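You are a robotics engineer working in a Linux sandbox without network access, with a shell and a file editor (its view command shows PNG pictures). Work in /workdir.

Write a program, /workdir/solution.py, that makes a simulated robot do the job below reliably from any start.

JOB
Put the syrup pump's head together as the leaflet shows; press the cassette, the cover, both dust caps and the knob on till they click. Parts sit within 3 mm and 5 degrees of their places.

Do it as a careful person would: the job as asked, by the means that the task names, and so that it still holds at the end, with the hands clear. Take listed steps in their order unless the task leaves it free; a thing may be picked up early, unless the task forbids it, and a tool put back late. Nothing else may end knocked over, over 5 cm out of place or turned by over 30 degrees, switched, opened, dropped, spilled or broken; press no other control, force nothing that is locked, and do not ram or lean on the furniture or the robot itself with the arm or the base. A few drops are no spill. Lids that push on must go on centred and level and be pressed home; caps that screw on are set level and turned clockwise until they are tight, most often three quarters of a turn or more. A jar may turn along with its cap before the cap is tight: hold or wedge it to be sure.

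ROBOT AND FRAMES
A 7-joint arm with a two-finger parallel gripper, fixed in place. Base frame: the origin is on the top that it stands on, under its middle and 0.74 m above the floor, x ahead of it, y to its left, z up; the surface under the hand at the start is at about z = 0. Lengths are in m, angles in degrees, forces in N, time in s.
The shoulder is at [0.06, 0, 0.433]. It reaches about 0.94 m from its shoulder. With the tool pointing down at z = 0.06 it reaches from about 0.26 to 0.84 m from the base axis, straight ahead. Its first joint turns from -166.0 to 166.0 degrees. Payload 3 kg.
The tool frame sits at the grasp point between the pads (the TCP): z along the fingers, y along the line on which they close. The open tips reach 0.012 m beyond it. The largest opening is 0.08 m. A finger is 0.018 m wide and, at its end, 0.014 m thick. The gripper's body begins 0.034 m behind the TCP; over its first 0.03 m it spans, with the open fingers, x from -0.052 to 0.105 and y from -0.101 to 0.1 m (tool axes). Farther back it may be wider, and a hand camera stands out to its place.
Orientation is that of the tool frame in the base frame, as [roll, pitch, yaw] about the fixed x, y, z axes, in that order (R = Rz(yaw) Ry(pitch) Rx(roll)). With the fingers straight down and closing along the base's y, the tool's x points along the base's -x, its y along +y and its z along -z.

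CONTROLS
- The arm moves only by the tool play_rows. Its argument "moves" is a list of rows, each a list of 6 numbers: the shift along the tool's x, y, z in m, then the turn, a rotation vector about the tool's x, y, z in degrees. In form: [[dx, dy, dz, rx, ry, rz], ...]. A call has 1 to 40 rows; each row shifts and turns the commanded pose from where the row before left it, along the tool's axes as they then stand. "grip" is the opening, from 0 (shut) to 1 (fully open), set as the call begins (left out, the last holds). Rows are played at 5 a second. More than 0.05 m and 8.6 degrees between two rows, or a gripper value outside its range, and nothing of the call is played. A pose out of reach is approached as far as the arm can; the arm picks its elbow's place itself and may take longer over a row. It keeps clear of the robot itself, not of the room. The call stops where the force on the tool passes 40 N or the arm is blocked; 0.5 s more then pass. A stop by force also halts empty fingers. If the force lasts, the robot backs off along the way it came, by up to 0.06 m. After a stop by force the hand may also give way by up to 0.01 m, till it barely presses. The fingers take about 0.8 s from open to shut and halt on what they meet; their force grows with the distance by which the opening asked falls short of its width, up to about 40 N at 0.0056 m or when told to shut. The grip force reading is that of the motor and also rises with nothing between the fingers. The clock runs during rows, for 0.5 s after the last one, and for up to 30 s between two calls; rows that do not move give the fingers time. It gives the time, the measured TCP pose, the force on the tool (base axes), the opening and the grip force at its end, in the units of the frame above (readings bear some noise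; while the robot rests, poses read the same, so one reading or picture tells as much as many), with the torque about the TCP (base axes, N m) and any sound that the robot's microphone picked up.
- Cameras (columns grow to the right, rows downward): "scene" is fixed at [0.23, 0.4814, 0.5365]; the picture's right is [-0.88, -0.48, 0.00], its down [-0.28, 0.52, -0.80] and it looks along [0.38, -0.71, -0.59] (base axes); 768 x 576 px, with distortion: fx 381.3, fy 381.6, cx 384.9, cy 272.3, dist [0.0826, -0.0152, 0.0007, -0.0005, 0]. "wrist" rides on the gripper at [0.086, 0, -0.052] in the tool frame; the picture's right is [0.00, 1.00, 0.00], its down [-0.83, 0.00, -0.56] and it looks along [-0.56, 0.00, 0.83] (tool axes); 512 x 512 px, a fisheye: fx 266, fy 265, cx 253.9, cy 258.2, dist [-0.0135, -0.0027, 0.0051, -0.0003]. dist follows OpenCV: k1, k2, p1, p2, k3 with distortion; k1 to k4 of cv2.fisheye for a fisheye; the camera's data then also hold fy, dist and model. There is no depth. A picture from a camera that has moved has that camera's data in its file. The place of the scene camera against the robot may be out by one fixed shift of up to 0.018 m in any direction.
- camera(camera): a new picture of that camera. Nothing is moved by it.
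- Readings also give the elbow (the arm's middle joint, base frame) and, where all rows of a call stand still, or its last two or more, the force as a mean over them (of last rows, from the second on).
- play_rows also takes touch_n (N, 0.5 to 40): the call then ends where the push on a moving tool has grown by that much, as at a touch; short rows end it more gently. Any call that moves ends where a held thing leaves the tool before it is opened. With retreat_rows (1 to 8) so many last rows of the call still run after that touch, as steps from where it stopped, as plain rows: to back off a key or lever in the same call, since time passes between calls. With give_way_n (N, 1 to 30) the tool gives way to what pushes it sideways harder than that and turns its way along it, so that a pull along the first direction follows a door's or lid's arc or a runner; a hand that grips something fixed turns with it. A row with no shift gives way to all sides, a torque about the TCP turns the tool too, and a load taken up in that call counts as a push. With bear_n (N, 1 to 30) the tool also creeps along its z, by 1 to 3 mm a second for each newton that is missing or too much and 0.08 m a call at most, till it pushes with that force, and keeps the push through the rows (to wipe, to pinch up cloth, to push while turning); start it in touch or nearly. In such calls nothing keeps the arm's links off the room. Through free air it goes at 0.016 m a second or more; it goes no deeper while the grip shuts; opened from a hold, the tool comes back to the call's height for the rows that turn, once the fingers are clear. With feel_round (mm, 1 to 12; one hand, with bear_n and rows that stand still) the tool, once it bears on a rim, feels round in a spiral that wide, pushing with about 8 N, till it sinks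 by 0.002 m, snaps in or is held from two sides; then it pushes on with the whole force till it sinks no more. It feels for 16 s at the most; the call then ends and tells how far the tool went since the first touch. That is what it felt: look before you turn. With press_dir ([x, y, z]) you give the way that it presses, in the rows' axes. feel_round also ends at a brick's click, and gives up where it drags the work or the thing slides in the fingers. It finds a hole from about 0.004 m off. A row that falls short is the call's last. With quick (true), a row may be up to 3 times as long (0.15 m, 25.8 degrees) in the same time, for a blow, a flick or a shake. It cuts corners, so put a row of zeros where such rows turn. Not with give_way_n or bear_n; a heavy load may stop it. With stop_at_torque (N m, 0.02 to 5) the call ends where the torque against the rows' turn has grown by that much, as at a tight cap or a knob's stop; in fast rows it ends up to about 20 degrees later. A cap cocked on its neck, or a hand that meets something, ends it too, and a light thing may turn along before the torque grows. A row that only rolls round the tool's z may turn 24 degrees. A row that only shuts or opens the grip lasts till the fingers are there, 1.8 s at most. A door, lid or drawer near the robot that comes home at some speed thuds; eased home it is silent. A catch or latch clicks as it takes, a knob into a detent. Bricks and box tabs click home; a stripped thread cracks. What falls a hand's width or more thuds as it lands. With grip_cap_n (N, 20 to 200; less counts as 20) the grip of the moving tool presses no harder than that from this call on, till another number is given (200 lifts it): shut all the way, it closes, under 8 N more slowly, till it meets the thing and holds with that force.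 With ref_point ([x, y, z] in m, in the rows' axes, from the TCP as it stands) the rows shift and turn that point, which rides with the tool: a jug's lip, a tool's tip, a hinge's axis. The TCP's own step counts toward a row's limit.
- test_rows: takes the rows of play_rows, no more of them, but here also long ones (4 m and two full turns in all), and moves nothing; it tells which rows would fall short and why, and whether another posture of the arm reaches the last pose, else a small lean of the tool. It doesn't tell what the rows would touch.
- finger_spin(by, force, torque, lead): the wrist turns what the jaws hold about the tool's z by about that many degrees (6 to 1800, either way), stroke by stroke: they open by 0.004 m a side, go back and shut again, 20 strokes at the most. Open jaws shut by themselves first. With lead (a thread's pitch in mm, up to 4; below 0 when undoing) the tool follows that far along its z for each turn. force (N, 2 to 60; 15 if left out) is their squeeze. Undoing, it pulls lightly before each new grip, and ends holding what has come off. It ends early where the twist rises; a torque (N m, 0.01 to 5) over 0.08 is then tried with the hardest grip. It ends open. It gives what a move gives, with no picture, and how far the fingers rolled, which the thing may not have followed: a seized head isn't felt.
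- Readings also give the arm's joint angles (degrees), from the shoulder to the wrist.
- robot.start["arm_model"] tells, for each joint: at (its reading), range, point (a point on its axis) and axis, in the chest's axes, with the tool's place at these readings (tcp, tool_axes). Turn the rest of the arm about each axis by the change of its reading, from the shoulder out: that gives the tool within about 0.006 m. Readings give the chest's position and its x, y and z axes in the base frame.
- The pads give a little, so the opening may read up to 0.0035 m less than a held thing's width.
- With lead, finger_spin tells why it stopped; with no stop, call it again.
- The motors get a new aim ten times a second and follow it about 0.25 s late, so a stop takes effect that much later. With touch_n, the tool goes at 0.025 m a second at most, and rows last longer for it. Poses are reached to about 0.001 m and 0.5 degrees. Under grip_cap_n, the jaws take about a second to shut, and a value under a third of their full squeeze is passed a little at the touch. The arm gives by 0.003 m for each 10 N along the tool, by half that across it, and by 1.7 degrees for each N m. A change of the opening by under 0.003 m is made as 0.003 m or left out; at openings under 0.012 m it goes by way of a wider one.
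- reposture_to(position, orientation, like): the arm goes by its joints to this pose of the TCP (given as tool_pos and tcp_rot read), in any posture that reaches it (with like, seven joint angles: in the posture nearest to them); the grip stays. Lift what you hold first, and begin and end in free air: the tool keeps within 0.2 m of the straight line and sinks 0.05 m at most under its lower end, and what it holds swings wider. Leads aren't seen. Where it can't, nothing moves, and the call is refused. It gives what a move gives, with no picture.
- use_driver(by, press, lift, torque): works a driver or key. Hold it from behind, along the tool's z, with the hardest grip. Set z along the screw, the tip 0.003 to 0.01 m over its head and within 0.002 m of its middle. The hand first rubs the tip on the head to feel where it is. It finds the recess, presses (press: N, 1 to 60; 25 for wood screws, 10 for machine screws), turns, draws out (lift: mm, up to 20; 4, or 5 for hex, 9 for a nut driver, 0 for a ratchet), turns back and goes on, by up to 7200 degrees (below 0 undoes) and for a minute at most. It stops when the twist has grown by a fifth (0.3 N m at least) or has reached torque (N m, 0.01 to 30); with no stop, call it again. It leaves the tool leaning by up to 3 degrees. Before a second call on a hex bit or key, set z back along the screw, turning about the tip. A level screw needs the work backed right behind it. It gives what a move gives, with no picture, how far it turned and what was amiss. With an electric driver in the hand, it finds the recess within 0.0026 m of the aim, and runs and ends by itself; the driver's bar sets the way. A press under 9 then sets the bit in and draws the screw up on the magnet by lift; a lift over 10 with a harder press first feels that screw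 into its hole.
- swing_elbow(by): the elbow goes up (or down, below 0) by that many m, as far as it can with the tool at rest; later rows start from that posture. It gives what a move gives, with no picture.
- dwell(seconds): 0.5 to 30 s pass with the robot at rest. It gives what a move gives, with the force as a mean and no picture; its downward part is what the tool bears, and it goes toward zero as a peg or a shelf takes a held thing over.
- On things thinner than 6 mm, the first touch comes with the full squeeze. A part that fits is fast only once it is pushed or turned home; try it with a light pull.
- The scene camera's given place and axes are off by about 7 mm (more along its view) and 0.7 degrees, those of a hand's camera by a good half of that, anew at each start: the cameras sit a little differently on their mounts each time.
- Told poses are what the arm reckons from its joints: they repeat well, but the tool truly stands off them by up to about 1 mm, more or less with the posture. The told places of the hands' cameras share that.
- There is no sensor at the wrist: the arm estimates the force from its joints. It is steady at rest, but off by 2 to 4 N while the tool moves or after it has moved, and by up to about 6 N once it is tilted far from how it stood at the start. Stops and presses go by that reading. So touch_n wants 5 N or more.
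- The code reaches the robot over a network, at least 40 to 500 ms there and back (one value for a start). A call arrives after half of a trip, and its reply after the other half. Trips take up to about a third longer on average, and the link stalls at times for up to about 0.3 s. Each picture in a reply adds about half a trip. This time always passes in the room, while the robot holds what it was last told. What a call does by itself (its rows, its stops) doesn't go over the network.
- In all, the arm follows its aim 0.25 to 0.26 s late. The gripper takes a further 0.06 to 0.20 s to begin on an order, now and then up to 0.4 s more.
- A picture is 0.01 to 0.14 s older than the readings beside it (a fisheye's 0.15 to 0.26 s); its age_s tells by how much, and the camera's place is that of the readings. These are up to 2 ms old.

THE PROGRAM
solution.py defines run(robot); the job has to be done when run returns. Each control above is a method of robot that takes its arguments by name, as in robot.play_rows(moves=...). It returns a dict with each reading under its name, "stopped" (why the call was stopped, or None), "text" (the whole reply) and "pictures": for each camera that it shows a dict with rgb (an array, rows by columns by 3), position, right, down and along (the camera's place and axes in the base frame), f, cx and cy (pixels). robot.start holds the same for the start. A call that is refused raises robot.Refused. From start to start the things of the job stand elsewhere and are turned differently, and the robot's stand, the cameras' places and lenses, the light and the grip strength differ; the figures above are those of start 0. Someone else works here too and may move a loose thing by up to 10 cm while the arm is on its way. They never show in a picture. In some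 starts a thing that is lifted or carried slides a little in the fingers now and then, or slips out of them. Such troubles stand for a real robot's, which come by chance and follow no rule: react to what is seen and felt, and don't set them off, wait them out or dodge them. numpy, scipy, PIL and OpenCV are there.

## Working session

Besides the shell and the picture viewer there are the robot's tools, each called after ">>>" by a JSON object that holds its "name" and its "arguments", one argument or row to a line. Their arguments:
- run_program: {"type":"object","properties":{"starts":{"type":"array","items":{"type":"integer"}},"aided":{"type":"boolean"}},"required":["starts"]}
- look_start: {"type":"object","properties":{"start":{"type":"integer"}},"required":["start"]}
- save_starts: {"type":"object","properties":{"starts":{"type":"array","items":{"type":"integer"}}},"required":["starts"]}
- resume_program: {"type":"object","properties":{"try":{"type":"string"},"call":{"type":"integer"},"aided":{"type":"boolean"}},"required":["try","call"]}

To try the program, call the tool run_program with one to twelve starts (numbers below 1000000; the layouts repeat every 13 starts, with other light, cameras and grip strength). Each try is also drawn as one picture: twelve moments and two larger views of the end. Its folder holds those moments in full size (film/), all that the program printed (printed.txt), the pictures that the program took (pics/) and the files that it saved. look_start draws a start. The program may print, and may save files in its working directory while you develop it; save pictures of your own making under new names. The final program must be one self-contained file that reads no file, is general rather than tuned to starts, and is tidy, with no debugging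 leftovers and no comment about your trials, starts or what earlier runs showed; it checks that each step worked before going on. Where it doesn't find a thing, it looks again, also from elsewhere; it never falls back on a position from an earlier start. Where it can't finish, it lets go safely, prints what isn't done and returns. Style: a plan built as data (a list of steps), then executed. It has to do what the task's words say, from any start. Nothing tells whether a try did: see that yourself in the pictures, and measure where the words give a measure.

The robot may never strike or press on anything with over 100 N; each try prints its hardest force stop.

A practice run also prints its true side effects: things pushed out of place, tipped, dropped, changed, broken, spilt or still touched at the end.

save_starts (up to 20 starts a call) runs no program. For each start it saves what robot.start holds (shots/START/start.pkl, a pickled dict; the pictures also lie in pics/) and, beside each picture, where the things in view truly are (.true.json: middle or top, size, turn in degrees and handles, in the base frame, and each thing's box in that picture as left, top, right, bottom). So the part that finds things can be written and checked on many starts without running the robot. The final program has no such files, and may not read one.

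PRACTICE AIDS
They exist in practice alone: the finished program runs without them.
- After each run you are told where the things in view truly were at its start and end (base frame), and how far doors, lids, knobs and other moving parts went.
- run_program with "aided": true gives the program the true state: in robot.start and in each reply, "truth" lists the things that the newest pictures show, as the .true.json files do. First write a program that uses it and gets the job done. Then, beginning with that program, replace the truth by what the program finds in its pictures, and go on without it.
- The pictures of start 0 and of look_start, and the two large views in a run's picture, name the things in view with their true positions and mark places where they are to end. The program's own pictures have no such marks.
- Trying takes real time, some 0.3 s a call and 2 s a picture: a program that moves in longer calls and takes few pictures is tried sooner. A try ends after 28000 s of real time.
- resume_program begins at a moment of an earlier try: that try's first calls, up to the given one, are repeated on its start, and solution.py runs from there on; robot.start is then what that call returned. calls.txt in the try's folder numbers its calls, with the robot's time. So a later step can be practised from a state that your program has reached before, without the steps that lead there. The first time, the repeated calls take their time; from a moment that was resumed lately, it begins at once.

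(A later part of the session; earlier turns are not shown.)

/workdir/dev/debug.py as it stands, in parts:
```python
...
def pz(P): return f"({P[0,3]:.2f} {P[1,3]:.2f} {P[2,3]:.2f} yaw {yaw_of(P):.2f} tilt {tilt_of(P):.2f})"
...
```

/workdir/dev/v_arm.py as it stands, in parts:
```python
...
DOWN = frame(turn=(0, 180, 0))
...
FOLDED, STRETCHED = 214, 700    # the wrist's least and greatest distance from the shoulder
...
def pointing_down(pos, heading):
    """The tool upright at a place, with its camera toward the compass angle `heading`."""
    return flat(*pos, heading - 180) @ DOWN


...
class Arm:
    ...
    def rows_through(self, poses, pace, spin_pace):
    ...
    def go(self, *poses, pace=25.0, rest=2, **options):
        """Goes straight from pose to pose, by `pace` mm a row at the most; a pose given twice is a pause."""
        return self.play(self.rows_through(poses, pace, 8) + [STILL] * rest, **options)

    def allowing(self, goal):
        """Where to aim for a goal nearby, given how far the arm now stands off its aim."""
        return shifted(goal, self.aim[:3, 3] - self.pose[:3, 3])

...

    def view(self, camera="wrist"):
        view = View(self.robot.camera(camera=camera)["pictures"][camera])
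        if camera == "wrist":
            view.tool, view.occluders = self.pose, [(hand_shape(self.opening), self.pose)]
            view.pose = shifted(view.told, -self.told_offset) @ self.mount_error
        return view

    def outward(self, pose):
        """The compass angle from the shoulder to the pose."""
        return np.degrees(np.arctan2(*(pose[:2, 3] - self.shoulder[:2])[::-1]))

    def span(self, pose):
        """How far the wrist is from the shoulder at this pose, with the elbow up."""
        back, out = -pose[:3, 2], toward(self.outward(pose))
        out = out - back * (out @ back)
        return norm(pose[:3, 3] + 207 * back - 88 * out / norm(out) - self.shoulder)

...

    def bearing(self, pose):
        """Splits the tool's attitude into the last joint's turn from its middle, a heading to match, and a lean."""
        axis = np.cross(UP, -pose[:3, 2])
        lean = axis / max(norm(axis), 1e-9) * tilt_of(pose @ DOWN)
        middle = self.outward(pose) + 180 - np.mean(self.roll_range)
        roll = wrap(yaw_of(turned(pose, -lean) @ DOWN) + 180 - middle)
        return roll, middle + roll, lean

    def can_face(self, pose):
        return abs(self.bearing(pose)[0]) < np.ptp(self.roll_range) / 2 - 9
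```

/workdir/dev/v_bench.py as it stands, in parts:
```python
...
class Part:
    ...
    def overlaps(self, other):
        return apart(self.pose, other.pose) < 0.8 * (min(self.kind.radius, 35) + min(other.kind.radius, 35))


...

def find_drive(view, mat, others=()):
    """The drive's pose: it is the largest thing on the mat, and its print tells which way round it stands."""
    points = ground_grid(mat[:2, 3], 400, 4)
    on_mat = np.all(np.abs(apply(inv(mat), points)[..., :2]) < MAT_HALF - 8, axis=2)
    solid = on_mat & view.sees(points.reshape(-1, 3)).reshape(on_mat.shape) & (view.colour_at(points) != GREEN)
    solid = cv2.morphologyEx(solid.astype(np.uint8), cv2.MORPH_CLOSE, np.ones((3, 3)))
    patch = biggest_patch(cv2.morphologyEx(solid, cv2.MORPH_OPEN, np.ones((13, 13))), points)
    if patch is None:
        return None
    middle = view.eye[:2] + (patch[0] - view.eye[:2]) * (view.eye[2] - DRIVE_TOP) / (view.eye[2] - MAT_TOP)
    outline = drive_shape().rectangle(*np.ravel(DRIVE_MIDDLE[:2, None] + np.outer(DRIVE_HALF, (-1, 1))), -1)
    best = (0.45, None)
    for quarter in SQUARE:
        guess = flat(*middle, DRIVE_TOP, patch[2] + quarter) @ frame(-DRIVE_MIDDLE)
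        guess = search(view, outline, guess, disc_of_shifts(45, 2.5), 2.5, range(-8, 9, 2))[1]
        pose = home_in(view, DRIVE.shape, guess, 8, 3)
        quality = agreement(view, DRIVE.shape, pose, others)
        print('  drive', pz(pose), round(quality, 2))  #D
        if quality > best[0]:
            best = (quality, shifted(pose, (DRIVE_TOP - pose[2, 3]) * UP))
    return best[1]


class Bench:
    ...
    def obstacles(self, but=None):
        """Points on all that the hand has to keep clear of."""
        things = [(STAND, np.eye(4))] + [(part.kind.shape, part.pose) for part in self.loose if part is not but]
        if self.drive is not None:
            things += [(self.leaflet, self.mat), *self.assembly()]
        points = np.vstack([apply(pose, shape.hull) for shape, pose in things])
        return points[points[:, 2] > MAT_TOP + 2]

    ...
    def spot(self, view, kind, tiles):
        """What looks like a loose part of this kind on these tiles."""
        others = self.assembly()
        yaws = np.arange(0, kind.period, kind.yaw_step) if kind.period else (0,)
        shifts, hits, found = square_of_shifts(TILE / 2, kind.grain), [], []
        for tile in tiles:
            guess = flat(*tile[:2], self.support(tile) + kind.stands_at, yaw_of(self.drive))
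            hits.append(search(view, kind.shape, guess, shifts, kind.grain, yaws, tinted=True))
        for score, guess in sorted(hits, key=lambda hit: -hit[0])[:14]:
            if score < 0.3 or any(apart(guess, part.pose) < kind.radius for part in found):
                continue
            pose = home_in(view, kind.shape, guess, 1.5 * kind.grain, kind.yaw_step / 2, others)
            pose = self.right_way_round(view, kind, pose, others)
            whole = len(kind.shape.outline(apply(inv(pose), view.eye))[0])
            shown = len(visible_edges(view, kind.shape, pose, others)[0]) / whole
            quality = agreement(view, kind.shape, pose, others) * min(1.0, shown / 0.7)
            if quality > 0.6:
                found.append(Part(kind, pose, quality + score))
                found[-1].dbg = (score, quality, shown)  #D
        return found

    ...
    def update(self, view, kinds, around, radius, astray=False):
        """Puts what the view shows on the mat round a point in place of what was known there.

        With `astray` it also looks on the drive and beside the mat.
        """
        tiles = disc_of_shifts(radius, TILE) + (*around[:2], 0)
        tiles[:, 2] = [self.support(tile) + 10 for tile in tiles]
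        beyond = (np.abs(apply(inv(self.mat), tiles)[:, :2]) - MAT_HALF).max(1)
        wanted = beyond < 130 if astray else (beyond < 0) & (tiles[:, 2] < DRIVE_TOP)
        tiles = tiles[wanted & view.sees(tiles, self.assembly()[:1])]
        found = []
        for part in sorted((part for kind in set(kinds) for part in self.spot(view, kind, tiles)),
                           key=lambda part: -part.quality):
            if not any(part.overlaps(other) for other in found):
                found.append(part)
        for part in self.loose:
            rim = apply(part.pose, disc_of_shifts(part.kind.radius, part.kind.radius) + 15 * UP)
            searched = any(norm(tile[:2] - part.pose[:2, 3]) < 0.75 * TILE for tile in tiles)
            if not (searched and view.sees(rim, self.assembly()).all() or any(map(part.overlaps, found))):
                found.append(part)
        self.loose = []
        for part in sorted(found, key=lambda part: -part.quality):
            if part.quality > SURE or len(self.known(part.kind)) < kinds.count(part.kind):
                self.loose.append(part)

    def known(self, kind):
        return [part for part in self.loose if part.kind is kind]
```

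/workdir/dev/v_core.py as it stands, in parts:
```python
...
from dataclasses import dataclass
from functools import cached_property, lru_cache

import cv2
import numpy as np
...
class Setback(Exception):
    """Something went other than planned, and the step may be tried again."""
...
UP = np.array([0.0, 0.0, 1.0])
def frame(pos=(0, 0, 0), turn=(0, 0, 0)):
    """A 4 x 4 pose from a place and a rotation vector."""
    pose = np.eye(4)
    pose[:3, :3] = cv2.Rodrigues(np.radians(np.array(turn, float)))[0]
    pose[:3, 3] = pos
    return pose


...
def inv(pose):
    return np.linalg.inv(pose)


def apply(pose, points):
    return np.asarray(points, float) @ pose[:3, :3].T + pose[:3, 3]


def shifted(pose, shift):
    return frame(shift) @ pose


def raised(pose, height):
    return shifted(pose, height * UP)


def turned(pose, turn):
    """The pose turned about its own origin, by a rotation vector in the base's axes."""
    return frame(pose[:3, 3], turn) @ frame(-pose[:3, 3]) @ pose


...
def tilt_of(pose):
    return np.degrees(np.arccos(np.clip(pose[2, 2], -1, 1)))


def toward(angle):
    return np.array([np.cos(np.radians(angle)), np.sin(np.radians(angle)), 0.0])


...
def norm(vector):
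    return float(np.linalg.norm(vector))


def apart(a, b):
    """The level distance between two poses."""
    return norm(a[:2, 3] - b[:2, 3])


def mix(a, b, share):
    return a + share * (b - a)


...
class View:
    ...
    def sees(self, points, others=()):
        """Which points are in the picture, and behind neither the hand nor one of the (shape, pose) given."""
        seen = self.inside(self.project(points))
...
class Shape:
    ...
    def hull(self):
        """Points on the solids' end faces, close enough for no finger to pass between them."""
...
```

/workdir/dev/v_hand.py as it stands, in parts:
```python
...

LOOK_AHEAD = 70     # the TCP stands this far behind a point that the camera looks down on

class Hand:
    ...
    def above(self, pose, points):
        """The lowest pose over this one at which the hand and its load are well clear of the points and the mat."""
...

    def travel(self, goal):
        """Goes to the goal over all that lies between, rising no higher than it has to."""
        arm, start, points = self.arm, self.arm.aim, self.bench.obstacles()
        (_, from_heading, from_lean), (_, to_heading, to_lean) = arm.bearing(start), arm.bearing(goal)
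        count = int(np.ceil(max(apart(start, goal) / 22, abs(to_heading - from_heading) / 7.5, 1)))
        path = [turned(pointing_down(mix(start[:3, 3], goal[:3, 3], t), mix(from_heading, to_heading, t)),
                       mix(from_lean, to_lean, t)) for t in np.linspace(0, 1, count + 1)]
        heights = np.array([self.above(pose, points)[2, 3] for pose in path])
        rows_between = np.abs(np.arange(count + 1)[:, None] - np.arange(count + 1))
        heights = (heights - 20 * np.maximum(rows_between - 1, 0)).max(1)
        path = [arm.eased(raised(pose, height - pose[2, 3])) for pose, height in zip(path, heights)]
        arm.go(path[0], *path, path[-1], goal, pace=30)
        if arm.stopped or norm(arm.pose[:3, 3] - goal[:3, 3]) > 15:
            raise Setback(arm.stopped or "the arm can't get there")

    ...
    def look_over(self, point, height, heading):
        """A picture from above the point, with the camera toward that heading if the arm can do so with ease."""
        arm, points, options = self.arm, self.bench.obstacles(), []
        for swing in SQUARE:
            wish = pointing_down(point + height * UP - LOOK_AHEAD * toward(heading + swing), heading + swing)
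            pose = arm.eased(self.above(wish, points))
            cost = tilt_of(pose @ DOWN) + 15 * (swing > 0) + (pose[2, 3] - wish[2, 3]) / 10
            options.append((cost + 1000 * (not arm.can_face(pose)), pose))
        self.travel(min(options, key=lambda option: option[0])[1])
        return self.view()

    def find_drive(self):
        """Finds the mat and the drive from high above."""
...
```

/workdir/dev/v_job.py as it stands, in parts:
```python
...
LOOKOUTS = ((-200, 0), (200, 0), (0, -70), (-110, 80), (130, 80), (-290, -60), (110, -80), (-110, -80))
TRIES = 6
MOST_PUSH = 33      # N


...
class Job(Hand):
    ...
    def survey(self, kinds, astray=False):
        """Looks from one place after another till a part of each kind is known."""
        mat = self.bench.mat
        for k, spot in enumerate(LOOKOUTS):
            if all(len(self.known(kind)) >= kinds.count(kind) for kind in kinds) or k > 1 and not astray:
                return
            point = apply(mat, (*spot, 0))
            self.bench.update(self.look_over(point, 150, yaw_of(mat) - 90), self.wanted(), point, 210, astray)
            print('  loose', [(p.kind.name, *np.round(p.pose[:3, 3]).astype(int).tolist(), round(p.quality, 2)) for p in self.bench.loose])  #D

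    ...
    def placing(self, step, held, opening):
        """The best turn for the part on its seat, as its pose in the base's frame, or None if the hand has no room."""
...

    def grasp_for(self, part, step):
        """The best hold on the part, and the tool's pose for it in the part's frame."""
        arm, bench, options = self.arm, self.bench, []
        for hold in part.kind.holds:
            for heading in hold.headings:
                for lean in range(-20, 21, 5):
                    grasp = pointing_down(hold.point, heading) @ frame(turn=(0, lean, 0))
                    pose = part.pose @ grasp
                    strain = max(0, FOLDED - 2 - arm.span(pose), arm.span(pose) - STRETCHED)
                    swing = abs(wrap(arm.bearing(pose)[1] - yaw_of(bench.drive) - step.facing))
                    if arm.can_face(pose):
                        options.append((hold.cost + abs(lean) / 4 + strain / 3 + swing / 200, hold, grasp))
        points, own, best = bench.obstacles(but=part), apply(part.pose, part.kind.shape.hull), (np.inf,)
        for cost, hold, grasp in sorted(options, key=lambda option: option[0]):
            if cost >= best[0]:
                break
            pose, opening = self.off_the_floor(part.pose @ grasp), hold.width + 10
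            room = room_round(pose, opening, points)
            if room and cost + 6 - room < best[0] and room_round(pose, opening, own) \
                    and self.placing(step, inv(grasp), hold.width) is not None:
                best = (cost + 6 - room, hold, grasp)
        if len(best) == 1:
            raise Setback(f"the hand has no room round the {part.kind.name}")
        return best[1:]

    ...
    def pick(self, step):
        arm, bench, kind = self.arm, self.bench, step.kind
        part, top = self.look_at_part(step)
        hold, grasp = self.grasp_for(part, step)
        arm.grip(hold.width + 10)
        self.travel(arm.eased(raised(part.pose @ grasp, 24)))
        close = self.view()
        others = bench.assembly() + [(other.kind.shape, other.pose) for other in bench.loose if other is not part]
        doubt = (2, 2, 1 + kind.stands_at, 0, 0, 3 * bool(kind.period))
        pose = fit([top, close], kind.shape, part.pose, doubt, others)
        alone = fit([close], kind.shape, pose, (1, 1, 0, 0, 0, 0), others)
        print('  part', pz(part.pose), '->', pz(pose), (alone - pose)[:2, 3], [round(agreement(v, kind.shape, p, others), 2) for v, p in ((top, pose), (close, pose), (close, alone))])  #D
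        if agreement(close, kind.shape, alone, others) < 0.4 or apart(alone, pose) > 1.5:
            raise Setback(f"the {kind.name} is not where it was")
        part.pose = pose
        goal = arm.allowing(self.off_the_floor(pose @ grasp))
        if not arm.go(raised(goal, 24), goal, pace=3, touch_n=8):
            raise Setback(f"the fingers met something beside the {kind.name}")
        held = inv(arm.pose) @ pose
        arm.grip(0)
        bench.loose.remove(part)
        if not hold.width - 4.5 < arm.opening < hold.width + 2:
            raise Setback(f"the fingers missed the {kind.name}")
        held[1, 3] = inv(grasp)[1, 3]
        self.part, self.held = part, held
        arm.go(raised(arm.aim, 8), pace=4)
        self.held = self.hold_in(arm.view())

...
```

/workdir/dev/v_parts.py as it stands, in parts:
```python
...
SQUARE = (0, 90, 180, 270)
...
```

```bash
cd /workdir/dev; python3 - <<'E'
def sub(f,a,b,n=1):
    s=open(f).read(); assert s.count(a)>=1,(f,a); open(f,'w').write(s.replace(a,b,n))
sub('v_bench.py','''            if not any(part.overlaps(other) for other in found):
''','''            top = apply(part.pose, [part.kind.shape.hull[:, 2].max() * UP])
            if not any(map(part.overlaps, found)) and view.sees(top, [(p.kind.shape, p.pose) for p in found])[0]:
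''')
sub('v_bench.py','if quality > 0.6:','if quality > 0.65:')
s=open('v_arm.py').read()
a=s.index('    def span(self'); b=s.index('    def bearing')
s=s[:a]+'''    def strain(self, pose):
        """How far the pose is too near for the elbow and the wrist (below 0), or too far for the arm's length."""
        back, out = -pose[:3, 2], toward(self.outward(pose))
        out = out - back * (out @ back)
        wrist = pose[:3, 3] + 207 * back - 88 * out / norm(out) - self.shoulder
        bend = np.degrees(np.arccos(-back @ wrist / norm(wrist)))
        return min(0, norm(wrist) - FOLDED, bend - LEAST_BEND) + max(0, norm(wrist) - STRETCHED)

    def eased(self, pose):
        """The pose, leaning as far as the arm needs to get there."""
        axis = toward(self.outward(pose) - 90 * np.sign(self.strain(pose)))
        for _ in range(45):
            if not self.strain(pose):
                break
            pose = turned(pose, axis)
        return pose

'''+s[b:]
s=s.replace('''STAND = ''','''LEAST_BEND = 45                 # the least angle between the tool and the line from the shoulder to the wrist
STAND = ''',1)
s=s.replace('''    def allowing(self''','''    def reaches(self, *poses):
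        """Whether the robot finds that it can go through these poses."""
        return "would fall short" not in self.robot.test_rows(moves=self.rows_through(poses, 400, 60))

    def allowing(self''',1)
open('v_arm.py','w').write(s)

s=open('v_hand.py').read()
a=s.index('    def travel(self'); b=s.index('    def view(self')
s=s[:a]+'''    def route(self, *stops):
        """Poses from the first stop through the others, over all that lies between and no higher than need be."""
        arm, points, path = self.arm, self.bench.obstacles(), [stops[0]]
        for start, end in zip(stops, stops[1:]):
            (_, from_heading, from_lean), (_, to_heading, to_lean) = arm.bearing(start), arm.bearing(end)
            count = int(np.ceil(max(apart(start, end) / 22, abs(to_heading - from_heading) / 7.5, 1)))
            path += [turned(pointing_down(mix(start[:3, 3], end[:3, 3], t), mix(from_heading, to_heading, t)),
                            mix(from_lean, to_lean, t)) for t in np.arange(1, count + 1) / count]
        heights = np.array([self.above(pose, points)[2, 3] for pose in path])
        rows_between = np.abs(np.arange(len(path))[:, None] - np.arange(len(path)))
        heights = (heights - 20 * np.maximum(rows_between - 1, 0)).max(1)
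        return [arm.eased(raised(pose, height - pose[2, 3])) for pose, height in zip(path, heights)]

    def way_to(self, goal, *onward):
        """A route on which the arm can get to the goal and onward, direct or well out from its base; else None."""
        arm = self.arm
        ends = [arm.aim, goal]
        outer = [shifted(end, max(0, ROOMY - apart(end, frame(arm.shoulder))) * toward(arm.outward(end))) for end in ends]
        for stops in (ends, [arm.aim, *outer, goal])[:1 + any(map(apart, ends, outer))]:
            path = self.route(*stops)
            if arm.reaches(*path[::1 + len(path) // 25], path[-1], goal, *onward):
                return [path[0], *path, path[-1], goal]
        print('  no way to', pz(goal @ DOWN))  #D
        return None

    def travel(self, *goals):
        """Goes to the first of the goals that the arm can get to."""
        arm = self.arm
        way = next(filter(None, map(self.way_to, goals)), None)
        if way is None:
            raise Setback("the arm can't get there")
        if not arm.go(*way, pace=30) or norm(arm.pose[:3, 3] - way[-1][:3, 3]) > 15:
            raise Setback(arm.stopped or "the arm didn't get there")

'''+s[b:]
a=s.index('        arm, points, options = self.arm, self.bench.obstacles(), []'); b=s.index('    def find_drive')
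s=s[:a]+'''        arm, points, options = self.arm, self.bench.obstacles(), []
        for swing, ahead in product(SQUARE, (70, 20, -30)):
            wish = pointing_down(point + height * UP - ahead * toward(heading + swing), heading + swing)
            pose = arm.eased(self.above(wish, points))
            if arm.can_face(pose):
                options.append((tilt_of(pose @ DOWN) + 15 * (swing > 0) + (pose[2, 3] - wish[2, 3]) / 10 - ahead / 3, pose))
        self.travel(*(pose for _, pose in sorted(options, key=lambda option: option[0])))
        return self.view()

'''+s[b:]
s=s.replace("LOOK_AHEAD = 70     # the TCP stands this far behind a point that the camera looks down on","ROOMY = 300     # this far out from the shoulder, the hand can turn any way")
open('v_hand.py','w').write(s)
sub('v_core.py','from functools import cached_property, lru_cache\n','from functools import cached_property, lru_cache\nfrom itertools import product\n')
sub('v_job.py','''    def known(self, kind):
        return [part for part in self.bench.loose if part.kind is kind]

''','')
s=open('v_job.py').read().replace('self.known(','self.bench.known(').replace('k > 1 and not astray','k > 2 and not astray')
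s=s.replace('''                    strain = max(0, FOLDED - 2 - arm.span(pose), arm.span(pose) - STRETCHED)
''','''                    strain = abs(arm.strain(pose))
''').replace('strain / 3','strain')
s=s.replace('''                    and self.placing(step, inv(grasp), hold.width) is not None:
''','''                    and self.placing(step, inv(grasp), hold.width) is not None and self.can_take(pose):
''')
s=s.replace('''    def grasp_for(self''','''    def can_take(self, pose):
        """Whether the arm can come down to this pose, with a little to spare toward its base."""
        arm = self.arm
        hover, inward = raised(pose, HOVER), -6 * toward(arm.outward(pose))
        return apart(pose, frame(arm.shoulder)) > ROOMY and not arm.strain(pose) \\
            or self.way_to(arm.eased(hover), hover, pose, shifted(pose, inward), shifted(hover, inward)) is not None

    def grasp_for(self''')
s=s.replace('TRIES = 6\n','TRIES = 6\nHOVER = 24\n').replace('raised(part.pose @ grasp, 24)','raised(part.pose @ grasp, HOVER)').replace('raised(goal, 24)','raised(goal, HOVER)')
open('v_job.py','w').write(s)
E
python3 ev.py 008_start5 010_start0 010_start12 | cut -c1-200; python3 build.py
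```

```text
008_start5 8 4.5s ['roller 1.67', 'roller 1.65', 'star plate 1.63', 'roller 1.57', 'roller 1.55', 'rotor 1.38']
008_start5 9 6.4s ['cassette 1.68', 'cover 1.67', 'red cap 1.61', 'yellow cap 1.50']
010_start0 10 4.0s ['roller 1.69', 'roller 1.62', 'star plate 1.62', 'roller 1.58', 'roller 1.57', 'rotor 1.45']
010_start0 11 6.8s ['knob 1.86', 'red cap 1.74', 'cassette 1.70', 'cover 1.68', 'yellow cap 1.63']
010_start0 12 4.0s ['roller 1.71', 'roller 1.71', 'roller 1.62', 'star plate 1.61', 'roller 1.60', 'rotor 1.47']
010_start0 13 6.7s ['knob 1.85', 'red cap 1.73', 'cassette 1.72', 'cover 1.65', 'yellow cap 1.65']
010_start0 14 4.2s ['roller 1.73', 'roller 1.67', 'roller 1.63', 'roller 1.62', 'star plate 1.61', 'rotor 1.45']
010_start0 15 6.6s ['knob 1.86', 'red cap 1.75', 'cassette 1.68', 'cover 1.67', 'yellow cap 1.66']
010_start0 16 5.1s ['knob 1.88', 'red cap 1.71', 'roller 1.66', 'roller 1.63', 'yellow cap 1.62', 'roller 1.58', 'rotor 1.18']
010_start12 9 4.3s ['roller 1.65', 'roller 1.64', 'star plate 1.62', 'roller 1.55', 'roller 1.50', 'rotor 1.42']
010_start12 10 6.9s ['cover 1.70', 'cassette 1.70', 'red cap 1.69', 'yellow cap 1.54']
rotor true 6 min [0.42 0.76 1.   1.18] max [0.58 0.89 1.   1.47]
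roller true 23 min [0.62 0.87 1.   1.5 ] max [0.78 0.98 1.   1.73]
star plate true 5 min [0.69 0.9  1.   1.61] max [0.72 0.94 1.   1.63]
cassette true 5 min [0.72 0.93 1.   1.68] max [0.77 0.98 1.   1.72]
cover true 5 min [0.74 0.9  1.   1.65] max [0.75 0.96 1.   1.7 ]
red cap true 6 min [0.68 0.93 1.   1.61] max [0.75 1.   1.   1.75]
yellow cap true 6 min [0.61 0.89 1.   1.5 ] max [0.72 0.98 1.   1.66]
knob true 4 min [0.85 1.   1.   1.85] max [0.88 1.   1.   1.88]
1352 lines
```

>>> {"name": "run_program", "arguments": {
  "starts": [12,6,2,0],
  "aided": true
}}

```text
start 12: the program ran to its end; ended at 480 s after 351 calls; force stops 0; side effects: none; picture: runs/013_start12/film.png
truly, at the start (base frame, m): pump drive middle [0.453, -0.124, 0.063], turned 180.0 degrees; pump rotor middle [0.628, -0.125, 0.027], turned 180.0 degrees; pump roller middle [0.724, -0.015, 0.019], turned 90.0 degrees; pump roller middle [0.669, -0.015, 0.019], turned 90.0 degrees; pump roller middle [0.614, -0.015, 0.019], turned 90.0 degrees; pump roller middle [0.559, -0.014, 0.019], turned 90.0 degrees; star plate middle [0.723, -0.125, 0.021], turned 180.0 degrees; tube cassette middle [0.248, -0.125, 0.035], turned 180.0 degrees; clear pump cover middle [0.189, 0.013, 0.023], turned 90.0 degrees; red dust cap middle [0.279, 0.012, 0.019], turned 90.0 degrees; yellow dust cap middle [0.334, 0.012, 0.019], turned 90.0 degrees; speed knob middle [0.414, 0.011, 0.019], turned 90.0 degrees; green parts board middle [0.453, -0.064, 0.01], turned 180.0 degrees
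truly, at the end (base frame, m): pump drive middle [0.453, -0.124, 0.063], turned 180.0 degrees; pump rotor middle [0.475, -0.136, 0.091], turned 180.0 degrees; pump roller middle [0.461, -0.151, 0.088], turned 85.0 degrees; star plate middle [0.476, -0.137, 0.099], turned 180.0 degrees; tube cassette middle [0.475, -0.128, 0.097], turned 179.0 degrees; clear pump cover middle [0.189, 0.013, 0.023], turned 90.0 degrees; red dust cap middle [0.279, 0.012, 0.019], turned 90.0 degrees; yellow dust cap middle [0.334, 0.012, 0.019], turned 90.0 degrees; speed knob middle [0.414, 0.011, 0.019], turned 90.0 degrees; green parts board middle [0.453, -0.064, 0.01], turned 180.0 degrees; dosing pump leaflet middle [0.239, -0.352, 0.133], turned 175.0 degrees
und the cover
   . t453.0 p[259.5  11.4  62.8] e[-0.1 -0.8 -0.8] r[-0.3 -0.1  0.1] F[ 1.4 -0.3 -0.9] o79.5 J[-4, 31, 19, 170, 47, -11, -32]
   . t454.8 p[259.7  11.   91.7] e[ 0.2 -0.4 -1.1] r[-0.1 -0.2 -0.1] F[ 1.1 -1.1  0.9] o79.5 J[24, 19, -8, 171, 41, 10, -24]
== cover onto the cassette
  no way to (189.11 13.13 58.03 yaw 179.51 tilt 28.96)
  no way to (189.11 13.13 58.03 yaw 179.48 tilt 28.96)
   . t458.1 p[259.2  12.3  63.2] e[ 0.1 -0.4 -0.8] r[-0.2  0.1  0. ] F[ 0.2 -1.4  0.1] o79.5 J[-6, 32, 23, 166, 65, -11, -48]
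   view 80
  no way to (188.74 11.95 58.12 yaw 179.52 tilt 28.97)
  no way to (188.74 11.95 58.12 yaw 179.49 tilt 28.96)
cover onto the cassette: the hand has no room round the cover
   . t461.1 p[259.2  12.3  63.2] e[ 0.1 -0.4 -0.8] r[-0.2  0.1  0. ] F[ 0.  -1.5  0.1] o79.5 J[-6, 32, 23, 166, 65, -11, -48]
   . t462.9 p[259.3  12.   92.7] e[ 0.1 -0.3 -0.5] r[-0.1  0.   0. ] F[ 0.4 -1.6 -0.6] o79.5 J[31, 20, -12, 170, 47, 12, -28]
== cover onto the cassette
  no way to (188.74 11.95 58.12 yaw 179.52 tilt 28.97)
  no way to (188.74 11.95 58.12 yaw 179.49 tilt 28.96)
   . t466.4 p[258.7  11.   63.4] e[-0.  -0.6 -0.7] r[-0.2  0.1 -0.1] F[-0.2 -1.  -0.2] o79.5 J[-8, 34, 26, 164, 78, -12, -61]
   view 81
  no way to (188.72 12.39 58.17 yaw 179.51 tilt 28.97)
  no way to (188.72 12.39 58.17 yaw 179.49 tilt 28.96)
cover onto the cassette: the hand has no room round the cover
   . t469.4 p[258.7  11.   63.3] e[-0.  -0.6 -0.8] r[-0.2  0.1 -0.1] F[ 0. -1.  0.] o79.5 J[-8, 34, 26, 164, 78, -12, -61]
   . t471.2 p[258.3  10.4  92.3] e[-0.4 -0.6 -1. ] r[-0.   0.1 -0.1] F[ 0.4 -1.7  1.4] o79.5 J[34, 20, -16, 170, 48, 14, -29]
== cover onto the cassette
  no way to (188.72 12.39 58.17 yaw 179.51 tilt 28.97)
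  no way to (188.72 12.39 58.17 yaw 179.49 tilt 28.96)
   . t474.9 p[258.4  11.2  63.9] e[-0.3 -0.8 -0.3] r[-0.2 -0.2 -0.1] F[ 1.6  0.1 -1.4] o79.5 J[5, 33, 16, 159, 100, -6, -80]
   view 82
  no way to (188.68 12.24 60.61 yaw 179.50 tilt 29.97)
  no way to (188.68 12.24 60.61 yaw 179.48 tilt 29.96)
cover onto the cassette: the hand has no room round the cover
   . t477.8 p[258.4  11.3  63.8] e[-0.3 -0.7 -0.4] r[-0.2 -0.1 -0.1] F[ 1.6  0.3 -1.4] o79.5 J[5, 33, 16, 159, 100, -6, -79]
   . t479.6 p[258.4  10.8  92.8] e[ 0.  -0.5 -1. ] r[-0.  0.  0.] F[ 0.8 -0.8 -3.1] o79.5 J[34, 20, -15, 170, 48, 14, -29]
Stopped: gave up after 6 tries. Not done: cover onto the cassette; red cap onto the red port; yellow cap onto the yellow port; knob onto the spindle

start 6: the program ran to its end; ended at 751 s after 450 calls; force stops 0; side effects: none; picture: runs/013_start6/film.png
truly, at the start (base frame, m): pump drive middle [0.301, -0.414, 0.063], turned 135.0 degrees; pump rotor middle [0.424, -0.537, 0.027], turned 135.0 degrees; pump roller middle [0.569, -0.527, 0.019], turned 45.0 degrees; pump roller middle [0.53, -0.488, 0.019], turned 45.0 degrees; pump roller middle [0.491, -0.449, 0.019], turned 45.0 degrees; pump roller middle [0.453, -0.41, 0.019], turned 45.0 degrees; star plate middle [0.491, -0.605, 0.021], turned 135.0 degrees; tube cassette middle [0.154, -0.27, 0.035], turned 135.0 degrees; clear pump cover middle [0.209, -0.131, 0.023], turned 45.0 degrees; red dust cap middle [0.272, -0.194, 0.019], turned 45.0 degrees; yellow dust cap middle [0.311, -0.233, 0.019], turned 45.0 degrees; speed knob middle [0.368, -0.29, 0.019], turned 45.0 degrees; green parts board middle [0.343, -0.371, 0.01], turned 135.0 degrees
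truly, at the end (base frame, m): pump drive middle [0.301, -0.414, 0.063], turned 135.0 degrees; pump rotor middle [0.308, -0.437, 0.091], turned 135.0 degrees; star plate middle [0.308, -0.437, 0.099], turned 134.0 degrees; tube cassette middle [0.313, -0.432, 0.097], turned 135.0 degrees; clear pump cover middle [0.308, -0.438, 0.117], turned 120.0 degrees; red dust cap middle [0.366, -0.424, 0.12], turned 104.0 degrees; yellow dust cap middle [0.322, -0.38, 0.12], turned 45.0 degrees; speed knob middle [0.277, -0.339, 0.081], turned 120.0 degrees; green parts board middle [0.343, -0.371, 0.01], turned 135.0 degrees; dosing pump leaflet middle [-0.078, -0.364, 0.133], turned 136.0 degrees; mixing block middle [0.051, -0.822, 0.03], turned -45.0 degrees; three line pump unit middle [-0.081, -0.689, 0.03], turned -45.0 degrees
, 148, -47, 6, 24] stopped in row 13: the force on the tool changed by as much as was asked; the commanded pose now lies on the row's line, as far along as the tool got
  gap 1.03
  gap 1.03
   . t717.0 p[ 277.  -338.6   91.1] e[0.1 0.  0. ] r[-0.  0.  0.] F[0.8 0.3 0.8] o23.2 J[-77, 28, 10, 148, -47, 6, 24]
  gap 1.03
   view 116 [speed knob in tool [ 0.5 -1.   8.1] tilt 1]
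   . t719.3 p[ 277.  -338.6   91.1] e[0.1 0.  0. ] r[-0.  0.  0.] F[0.8 0.2 0.1] o28.9 J[-77, 28, 10, 148, -47, 6, 24]
   . t721.5 p[ 276.2 -338.5  125.5] e[-0.7  0.1 -0.6] r[-0.  0.  0.] F[ 0.6  0.  -0.5] o28.9 J[-84, 22, 18, 151, -40, 10, 17]
   view 117
   . t724.9 p[ 326.8 -387.   152.9] e[-0.1  0.2  0.1] r[-0.   0.1  0. ] F[ 0.4  0.1 -0.4] o28.9 J[-87, 23, 26, 140, -30, 21, 11]
   view 118
  seated (0.24 0.51 0.21 yaw 0.00 tilt 0.00) [0.86, 0.76]
   . t727.2 p[ 326.8 -387.   152.9] e[-0.1  0.2  0.1] r[-0.   0.1  0. ] F[ 0.4  0.1 -0.3] o0.0 J[-87, 23, 26, 140, -30, 21, 11]
   . t730.2 p[ 276.8 -337.3  116.8] e[-0.2  0.7 -0.4] r[-0.   0.1  0.1] F[ 0.5  0.2 -0.6] o0.0 J[-83, 24, 17, 150, -42, 10, 19]
   . t733.2 p[ 278.  -338.8  103.9] e[ 0.7 -0.   2.3] r[-0.   0.1  0.2] F[1.4 1.2 0.2] o0.0 J[-80, 26, 14, 148, -44, 9, 21] stopped in row 11: the force on the tool changed by as much as was asked; the commanded pose now lies on the row's line, as far along as the tool got
   . t734.5 p[ 277.7 -338.5  103.8] e[-0.4  0.2  1.4] r[0. 0. 0.] F[0.6 2.3 5.8] o0.0 J[-80, 26, 14, 148, -45, 9, 21]
   . t735.9 p[ 277.9 -338.8  103.7] e[-0.2 -0.3  2.8] r[0. 0. 0.] F[0.4 2.6 8.4] o0.0 J[-80, 26, 14, 148, -44, 9, 21]
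   . t737.2 p[ 277.8 -338.7  103.7] e[-0.3 -0.4  4.3] r[-0.1 -0.1  0. ] F[ 1.8  2.1 10.8] o0.0 J[-80, 26, 13, 148, -45, 8, 21]
   . t738.5 p[ 277.9 -338.2  103. ] e[-0.3 -0.1  5.1] r[-0.1 -0.1 -0.1] F[-0.2  2.  14.3] o0.0 J[-80, 26, 13, 148, -45, 8, 22] heard: snap
   . t739.9 p[ 277.2 -337.5  102.8] e[-0.7  0.7 -0.2] r[ 0.   0.  -0.1] F[ 1.   1.1 -0.4] o0.0 J[-80, 26, 13, 149, -45, 8, 21]
  pressed True -0.3783579784028035
   . t741.8 p[ 277.2 -337.5  132.5] e[-0.7  0.7 -0.5] r[0. 0. 0.] F[ 1.  -0.2 -0.6] o0.0 J[-86, 20, 21, 151, -38, 12, 15]
   view 119
   . t745.2 p[ 326.1 -386.6  152.6] e[-0.8  0.6 -0.2] r[-0.2 -0.1 -0.1] F[ 2.   0.3 -0.3] o0.0 J[-87, 23, 26, 141, -30, 20, 11]
   view 120
  seated (0.09 0.33 -1.01 yaw 0.00 tilt 0.00) [0.93, 0.63]
   . t750.4 p[ 258.3 -485.7  192.9] e[-0.8  0.9  0.4] r[-0.1 -0.4 -0.2] F[ 0.6  1.6 -0.5] o0.0 J[-82, 20, 13, 132, -9, 28, 74]
   view 121

start 2: the program ran to its end; ended at 976 s after 585 calls; force stops 1, the hardest at 40 N; side effects: none; picture: runs/013_start2/film.png
truly, at the start (base frame, m): pump drive middle [0.477, -0.115, 0.063], turned -179.0 degrees; pump rotor middle [0.651, -0.113, 0.027], turned -179.0 degrees; pump roller middle [0.745, -0.001, 0.019], turned 91.0 degrees; pump roller middle [0.69, -0.002, 0.019], turned 91.0 degrees; pump roller middle [0.635, -0.003, 0.019], turned 91.0 degrees; pump roller middle [0.58, -0.004, 0.019], turned 91.0 degrees; star plate middle [0.746, -0.111, 0.021], turned -179.0 degrees; tube cassette middle [0.272, -0.12, 0.035], turned -179.0 degrees; clear pump cover middle [0.21, 0.016, 0.023], turned 91.0 degrees; red dust cap middle [0.3, 0.018, 0.019], turned 91.0 degrees; yellow dust cap middle [0.355, 0.018, 0.019], turned 91.0 degrees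; speed knob middle [0.435, 0.019, 0.019], turned 91.0 degrees
truly, at the end (base frame, m): pump drive middle [0.477, -0.115, 0.063], turned -179.0 degrees; pump rotor middle [0.5, -0.127, 0.091], turned -178.0 degrees; pump roller middle [0.485, -0.114, 0.088], turned 96.0 degrees; pump roller middle [0.513, -0.113, 0.088], turned 137.0 degrees; pump roller middle [0.486, -0.141, 0.088], turned 89.0 degrees; star plate middle [0.499, -0.128, 0.099], turned -178.0 degrees; tube cassette middle [0.499, -0.119, 0.097], turned -179.0 degrees; clear pump cover middle [0.499, -0.127, 0.117], turned 165.0 degrees; red dust cap middle [0.529, -0.075, 0.119], turned 151.0 degrees; yellow dust cap middle [0.468, -0.077, 0.12], turned 81.0 degrees; speed knob middle [0.435, 0.019, 0.019], turned 91.0 degrees; green parts board middle [0.476, -0.055, 0.01], turned -179.0 degrees; dosing pump leaflet middle [0.198, -0.336, 0.133], turned 177.0 degrees
3  0.2 -1.2] o5.9 J[-10, 17, -5, 142, 4, 21, 26]
   view 127
  seated (-0.64 -0.37 0.84 yaw -0.00 tilt 0.00) [0.67, 0.66]
   . t950.0 p[ 517.1 -125.7  174.7] e[-0.3 -0.3 -0.3] r[-0.  0.  0.] F[ 0.4  0.2 -1.2] o0.0 J[-10, 17, -5, 142, 4, 21, 26]
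   . t952.9 p[467.  -76.9 153. ] e[-0.1 -0.1  0.1] r[-0.   0.   0.2] F[-1.3 -2.3  0. ] o0.0 J[-6, 15, -4, 152, 4, 13, 30]
   . t955.9 p[467.2 -76.9 140.7] e[ 0.  -0.2  4. ] r[-0.1  0.1  0.2] F[ 0.8 -1.5 -1.2] o0.0 J[-7, 18, -3, 152, 5, 11, 30] stopped in row 12: the force on the tool changed by as much as was asked; the commanded pose now lies on the row's line, as far along as the tool got
   . t957.2 p[467.3 -76.9 140.7] e[-0.1 -0.1  1.5] r[ 0.1 -0.1  0. ] F[ 0.1 -1.3  1.8] o0.0 J[-7, 18, -3, 152, 5, 11, 30]
   . t958.5 p[467.4 -76.9 140.7] e[-0.1 -0.2  3. ] r[ 0.1 -0.1  0. ] F[-1.4 -0.9  7.1] o0.0 J[-7, 18, -3, 152, 5, 11, 30]
   . t959.7 p[467.9 -77.1 140.7] e[ 0.4 -0.5  4.5] r[ 0.1 -0.1  0. ] F[-1.9 -1.   9.7] o0.0 J[-7, 18, -3, 152, 5, 11, 30]
   . t961.0 p[468.3 -77.  140.7] e[ 0.8 -0.5  6. ] r[ 0.  -0.1  0. ] F[-2.5 -2.5 15. ] o0.0 J[-7, 18, -3, 152, 5, 11, 30]
   . t962.3 p[468.4 -77.  140.6] e[ 1.  -0.5  7.4] r[ 0.  -0.3  0. ] F[-2.5 -1.  17.5] o0.0 J[-7, 18, -3, 152, 5, 11, 30]
   . t963.6 p[468.8 -77.  140.5] e[ 1.6 -0.7  8.8] r[ 0.  -0.3  0. ] F[-3.1 -1.3 22.6] o0.0 J[-7, 18, -3, 152, 5, 11, 30]
   . t964.9 p[469.3 -76.7 140.7] e[ 2.2 -0.5 10.5] r[-0.1 -0.4  0. ] F[-2.9 -3.1 24.7] o0.0 J[-6, 18, -3, 152, 5, 10, 30]
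   . t966.2 p[469.6 -76.7 140.7] e[ 2.7 -0.4 12. ] r[ 0.  -0.4  0. ] F[-2.9 -2.2 29.2] o0.0 J[-7, 18, -3, 152, 5, 10, 30]
   . t967.4 p[469.9 -76.9 140.4] e[ 3.2 -0.6 13.2] r[ 0.  -0.4  0. ] F[-3.4 -1.7 32.2] o0.0 J[-7, 18, -3, 151, 5, 10, 30]
   . t968.7 p[469.9 -76.9 140.4] e[ 3.4 -0.6 14.7] r[ 0.  -0.6  0. ] F[-3.8 -0.7 37.5] o0.0 J[-7, 18, -3, 151, 5, 10, 30]
   . t970.0 p[469.7 -77.1 140.7] e[-0.2 -0.2  0.3] r[0. 0. 0.] F[ 0.1 -1.6 -1. ] o0.0 J[-6, 18, -3, 151, 5, 11, 30]
  pressed False 1.839120715168491
   . t971.9 p[469.9 -76.8 169.9] e[ 0.   0.1 -0.5] r[ 0.1 -0.1  0. ] F[ 0.1 -3.5 -4.3] o0.0 J[-6, 12, -4, 152, 3, 16, 31]
yellow cap onto the yellow port: the yellow cap doesn't click
   . t974.2 p[469.9 -76.9 169.8] e[ 0.   0.  -0.6] r[ 0.1 -0.1  0. ] F[ 0.1 -3.5 -4.3] o5.9 J[-6, 12, -4, 152, 3, 16, 31]
   . t976.0 p[469.7 -76.8 199.9] e[-0.2  0.1  0.1] r[ 0.  -0.   0.1] F[-0.6 -1.  -3.3] o5.9 J[-5, 6, -5, 153, 2, 21, 32]
Stopped: gave up after 6 tries. Not done: knob onto the spindle

start 0: the program ran to its end; ended at 914 s after 606 calls; force stops 2, the hardest at 40 N; side effects: none; picture: runs/013_start0/film.png
truly, at the start (base frame, m): pump drive middle [0.457, -0.07, 0.063], turned 179.0 degrees; pump rotor middle [0.632, -0.074, 0.027], turned 179.0 degrees; pump roller middle [0.729, 0.034, 0.019], turned 89.0 degrees; pump roller middle [0.675, 0.035, 0.019], turned 89.0 degrees; pump roller middle [0.62, 0.036, 0.019], turned 89.0 degrees; pump roller middle [0.565, 0.037, 0.019], turned 89.0 degrees; star plate middle [0.727, -0.076, 0.021], turned 179.0 degrees; tube cassette middle [0.252, -0.068, 0.035], turned 179.0 degrees; clear pump cover middle [0.195, 0.071, 0.023], turned 89.0 degrees; red dust cap middle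 [0.285, 0.069, 0.019], turned 89.0 degrees; yellow dust cap middle [0.34, 0.067, 0.019], turned 89.0 degrees; speed knob middle [0.42, 0.066, 0.019], turned 89.0 degrees; dosing pump leaflet middle [0.228, -0.306, 0.133], turned -178.0 degrees; lime syrup canister middle [0.205, -0.545, 0.043], turned 0.0 degrees; three line pump unit middle [0.43, -0.545, 0.03], turned 0.0 degrees; cola syrup canister middle [0.13, -0.545, 0.043], turned 0.0 degrees
truly, at the end (base frame, m): pump drive middle [0.457, -0.07, 0.063], turned 179.0 degrees; pump rotor middle [0.48, -0.083, 0.091], turned 179.0 degrees; pump roller middle [0.494, -0.068, 0.088], turned -47.0 degrees; pump roller middle [0.465, -0.096, 0.088], turned 86.0 degrees; pump roller middle [0.466, -0.068, 0.088], turned 45.0 degrees; star plate middle [0.479, -0.082, 0.099], turned 179.0 degrees; tube cassette middle [0.479, -0.075, 0.097], turned 179.0 degrees; clear pump cover middle [0.479, -0.083, 0.117], turned 164.0 degrees; red dust cap middle [0.512, -0.033, 0.12], turned 148.0 degrees; yellow dust cap middle [0.449, -0.031, 0.119], turned 102.0 degrees; speed knob middle [0.42, 0.066, 0.019], turned 89.0 degrees; green parts board middle [0.459, -0.01, 0.01], turned 179.0 degrees; dosing pump leaflet middle [0.228, -0.306, 0.133], turned -178.0 degrees
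.6] e[-0.1  0.  -0.6] r[ 0.  0. -0.] F[-1.4  0.7 -0.2] o6.0 J[24, 4, -28, 158, 6, 18, 37]
== yellow cap onto the yellow port
   view 126
   . t889.5 p[498.6 -81.6 174.8] e[ 0.7  0.4 -0.5] r[ 0.1 -0.4 -0. ] F[-1.2  0.5  0.6] o6.0 J[16, 16, -23, 147, 19, 19, 22]
   view 127
  seated (-0.31 -0.29 -0.28 yaw -0.00 tilt 0.00) [0.67, 0.52]
   . t891.7 p[498.6 -81.6 174.8] e[ 0.7  0.4 -0.5] r[ 0.1 -0.4 -0. ] F[-1.3  0.5  0.7] o0.0 J[16, 16, -23, 147, 19, 19, 22]
   . t894.6 p[449.3 -30.6 152.9] e[-0.3  0.7 -0.3] r[ 0.1 -0.4 -0.1] F[-0.5  0.5  0.1] o0.0 J[19, 14, -18, 156, 23, 11, 25]
   . t897.5 p[450.6 -31.6 140.2] e[0.7 0.4 2.7] r[ 0.1 -0.4 -0.1] F[-1.5  1.6  0.2] o0.0 J[16, 17, -15, 155, 26, 10, 22] stopped in row 11: the force on the tool changed by as much as was asked; the commanded pose now lies on the row's line, as far along as the tool got
   . t898.8 p[450.8 -31.7 140.2] e[ 0.3 -0.2  1.5] r[-0. -0. -0.] F[-1.9  1.5  2.5] o0.0 J[16, 17, -15, 155, 26, 10, 22]
   . t900.1 p[450.9 -31.5 140.1] e[ 0.5 -0.1  2.9] r[-0.1 -0.1 -0.1] F[-3.4  0.6 10.4] o0.0 J[16, 17, -14, 155, 27, 9, 22]
   . t901.4 p[451.  -31.2 140.1] e[0.9 0.2 4.4] r[-0.  -0.1 -0.1] F[-1.   1.9 10.8] o0.0 J[16, 17, -14, 155, 27, 9, 22]
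   . t902.7 p[451.1 -30.8 140. ] e[1.1 0.4 5.8] r[ 0.1 -0.1  0. ] F[-3.7  4.4 17.1] o0.0 J[16, 17, -14, 155, 27, 9, 22]
   . t904.0 p[451.1 -30.5 139.9] e[1.4 0.3 7.2] r[ 0.1 -0.2 -0.1] F[-2.7  1.4 18.2] o0.0 J[16, 17, -14, 155, 27, 9, 22]
   . t905.3 p[451.3 -30.6 139.8] e[1.8 0.2 8.6] r[ 0.1 -0.4 -0.1] F[-3.   2.4 26.9] o0.0 J[15, 17, -14, 155, 27, 9, 22]
   . t906.8 p[451.6 -30.9 140.1] e[ 2.4 -0.3 10.4] r[ 0.1 -0.3 -0.1] F[-3.7  0.3 13.1] o0.0 J[15, 17, -14, 155, 27, 9, 22] stopped in row 3: the force on the tool passed its limit at 40 N (the readings are from after the stop); the commanded pose is now the measured one
   . t908.1 p[451.5 -30.7 140.1] e[-0.1  0.2  0. ] r[-0.1 -0.1 -0. ] F[-0.2 -0.9  2.6] o0.0 J[16, 17, -14, 155, 27, 9, 22]
  pressed False 0.9078136484987454
   . t910.0 p[451.  -30.9 169.3] e[-0.6  0.  -0.8] r[-0.1 -0.1  0.1] F[-1.   0.5  0.2] o0.0 J[22, 11, -22, 157, 18, 13, 28]
yellow cap onto the yellow port: the yellow cap doesn't click
   . t911.9 p[451.1 -31.  169.3] e[-0.5 -0.1 -0.8] r[-0.1 -0.1  0.1] F[-1.   0.6  0.4] o6.0 J[22, 11, -22, 157, 18, 13, 28]
   . t913.8 p[450.9 -30.5 198.6] e[-0.2  0.5 -0.7] r[ 0. -0. -0.] F[-1.1  1.  -0.8] o6.0 J[25, 4, -28, 158, 7, 18, 37]
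Stopped: gave up after 6 tries. Not done: knob onto the spindle
```

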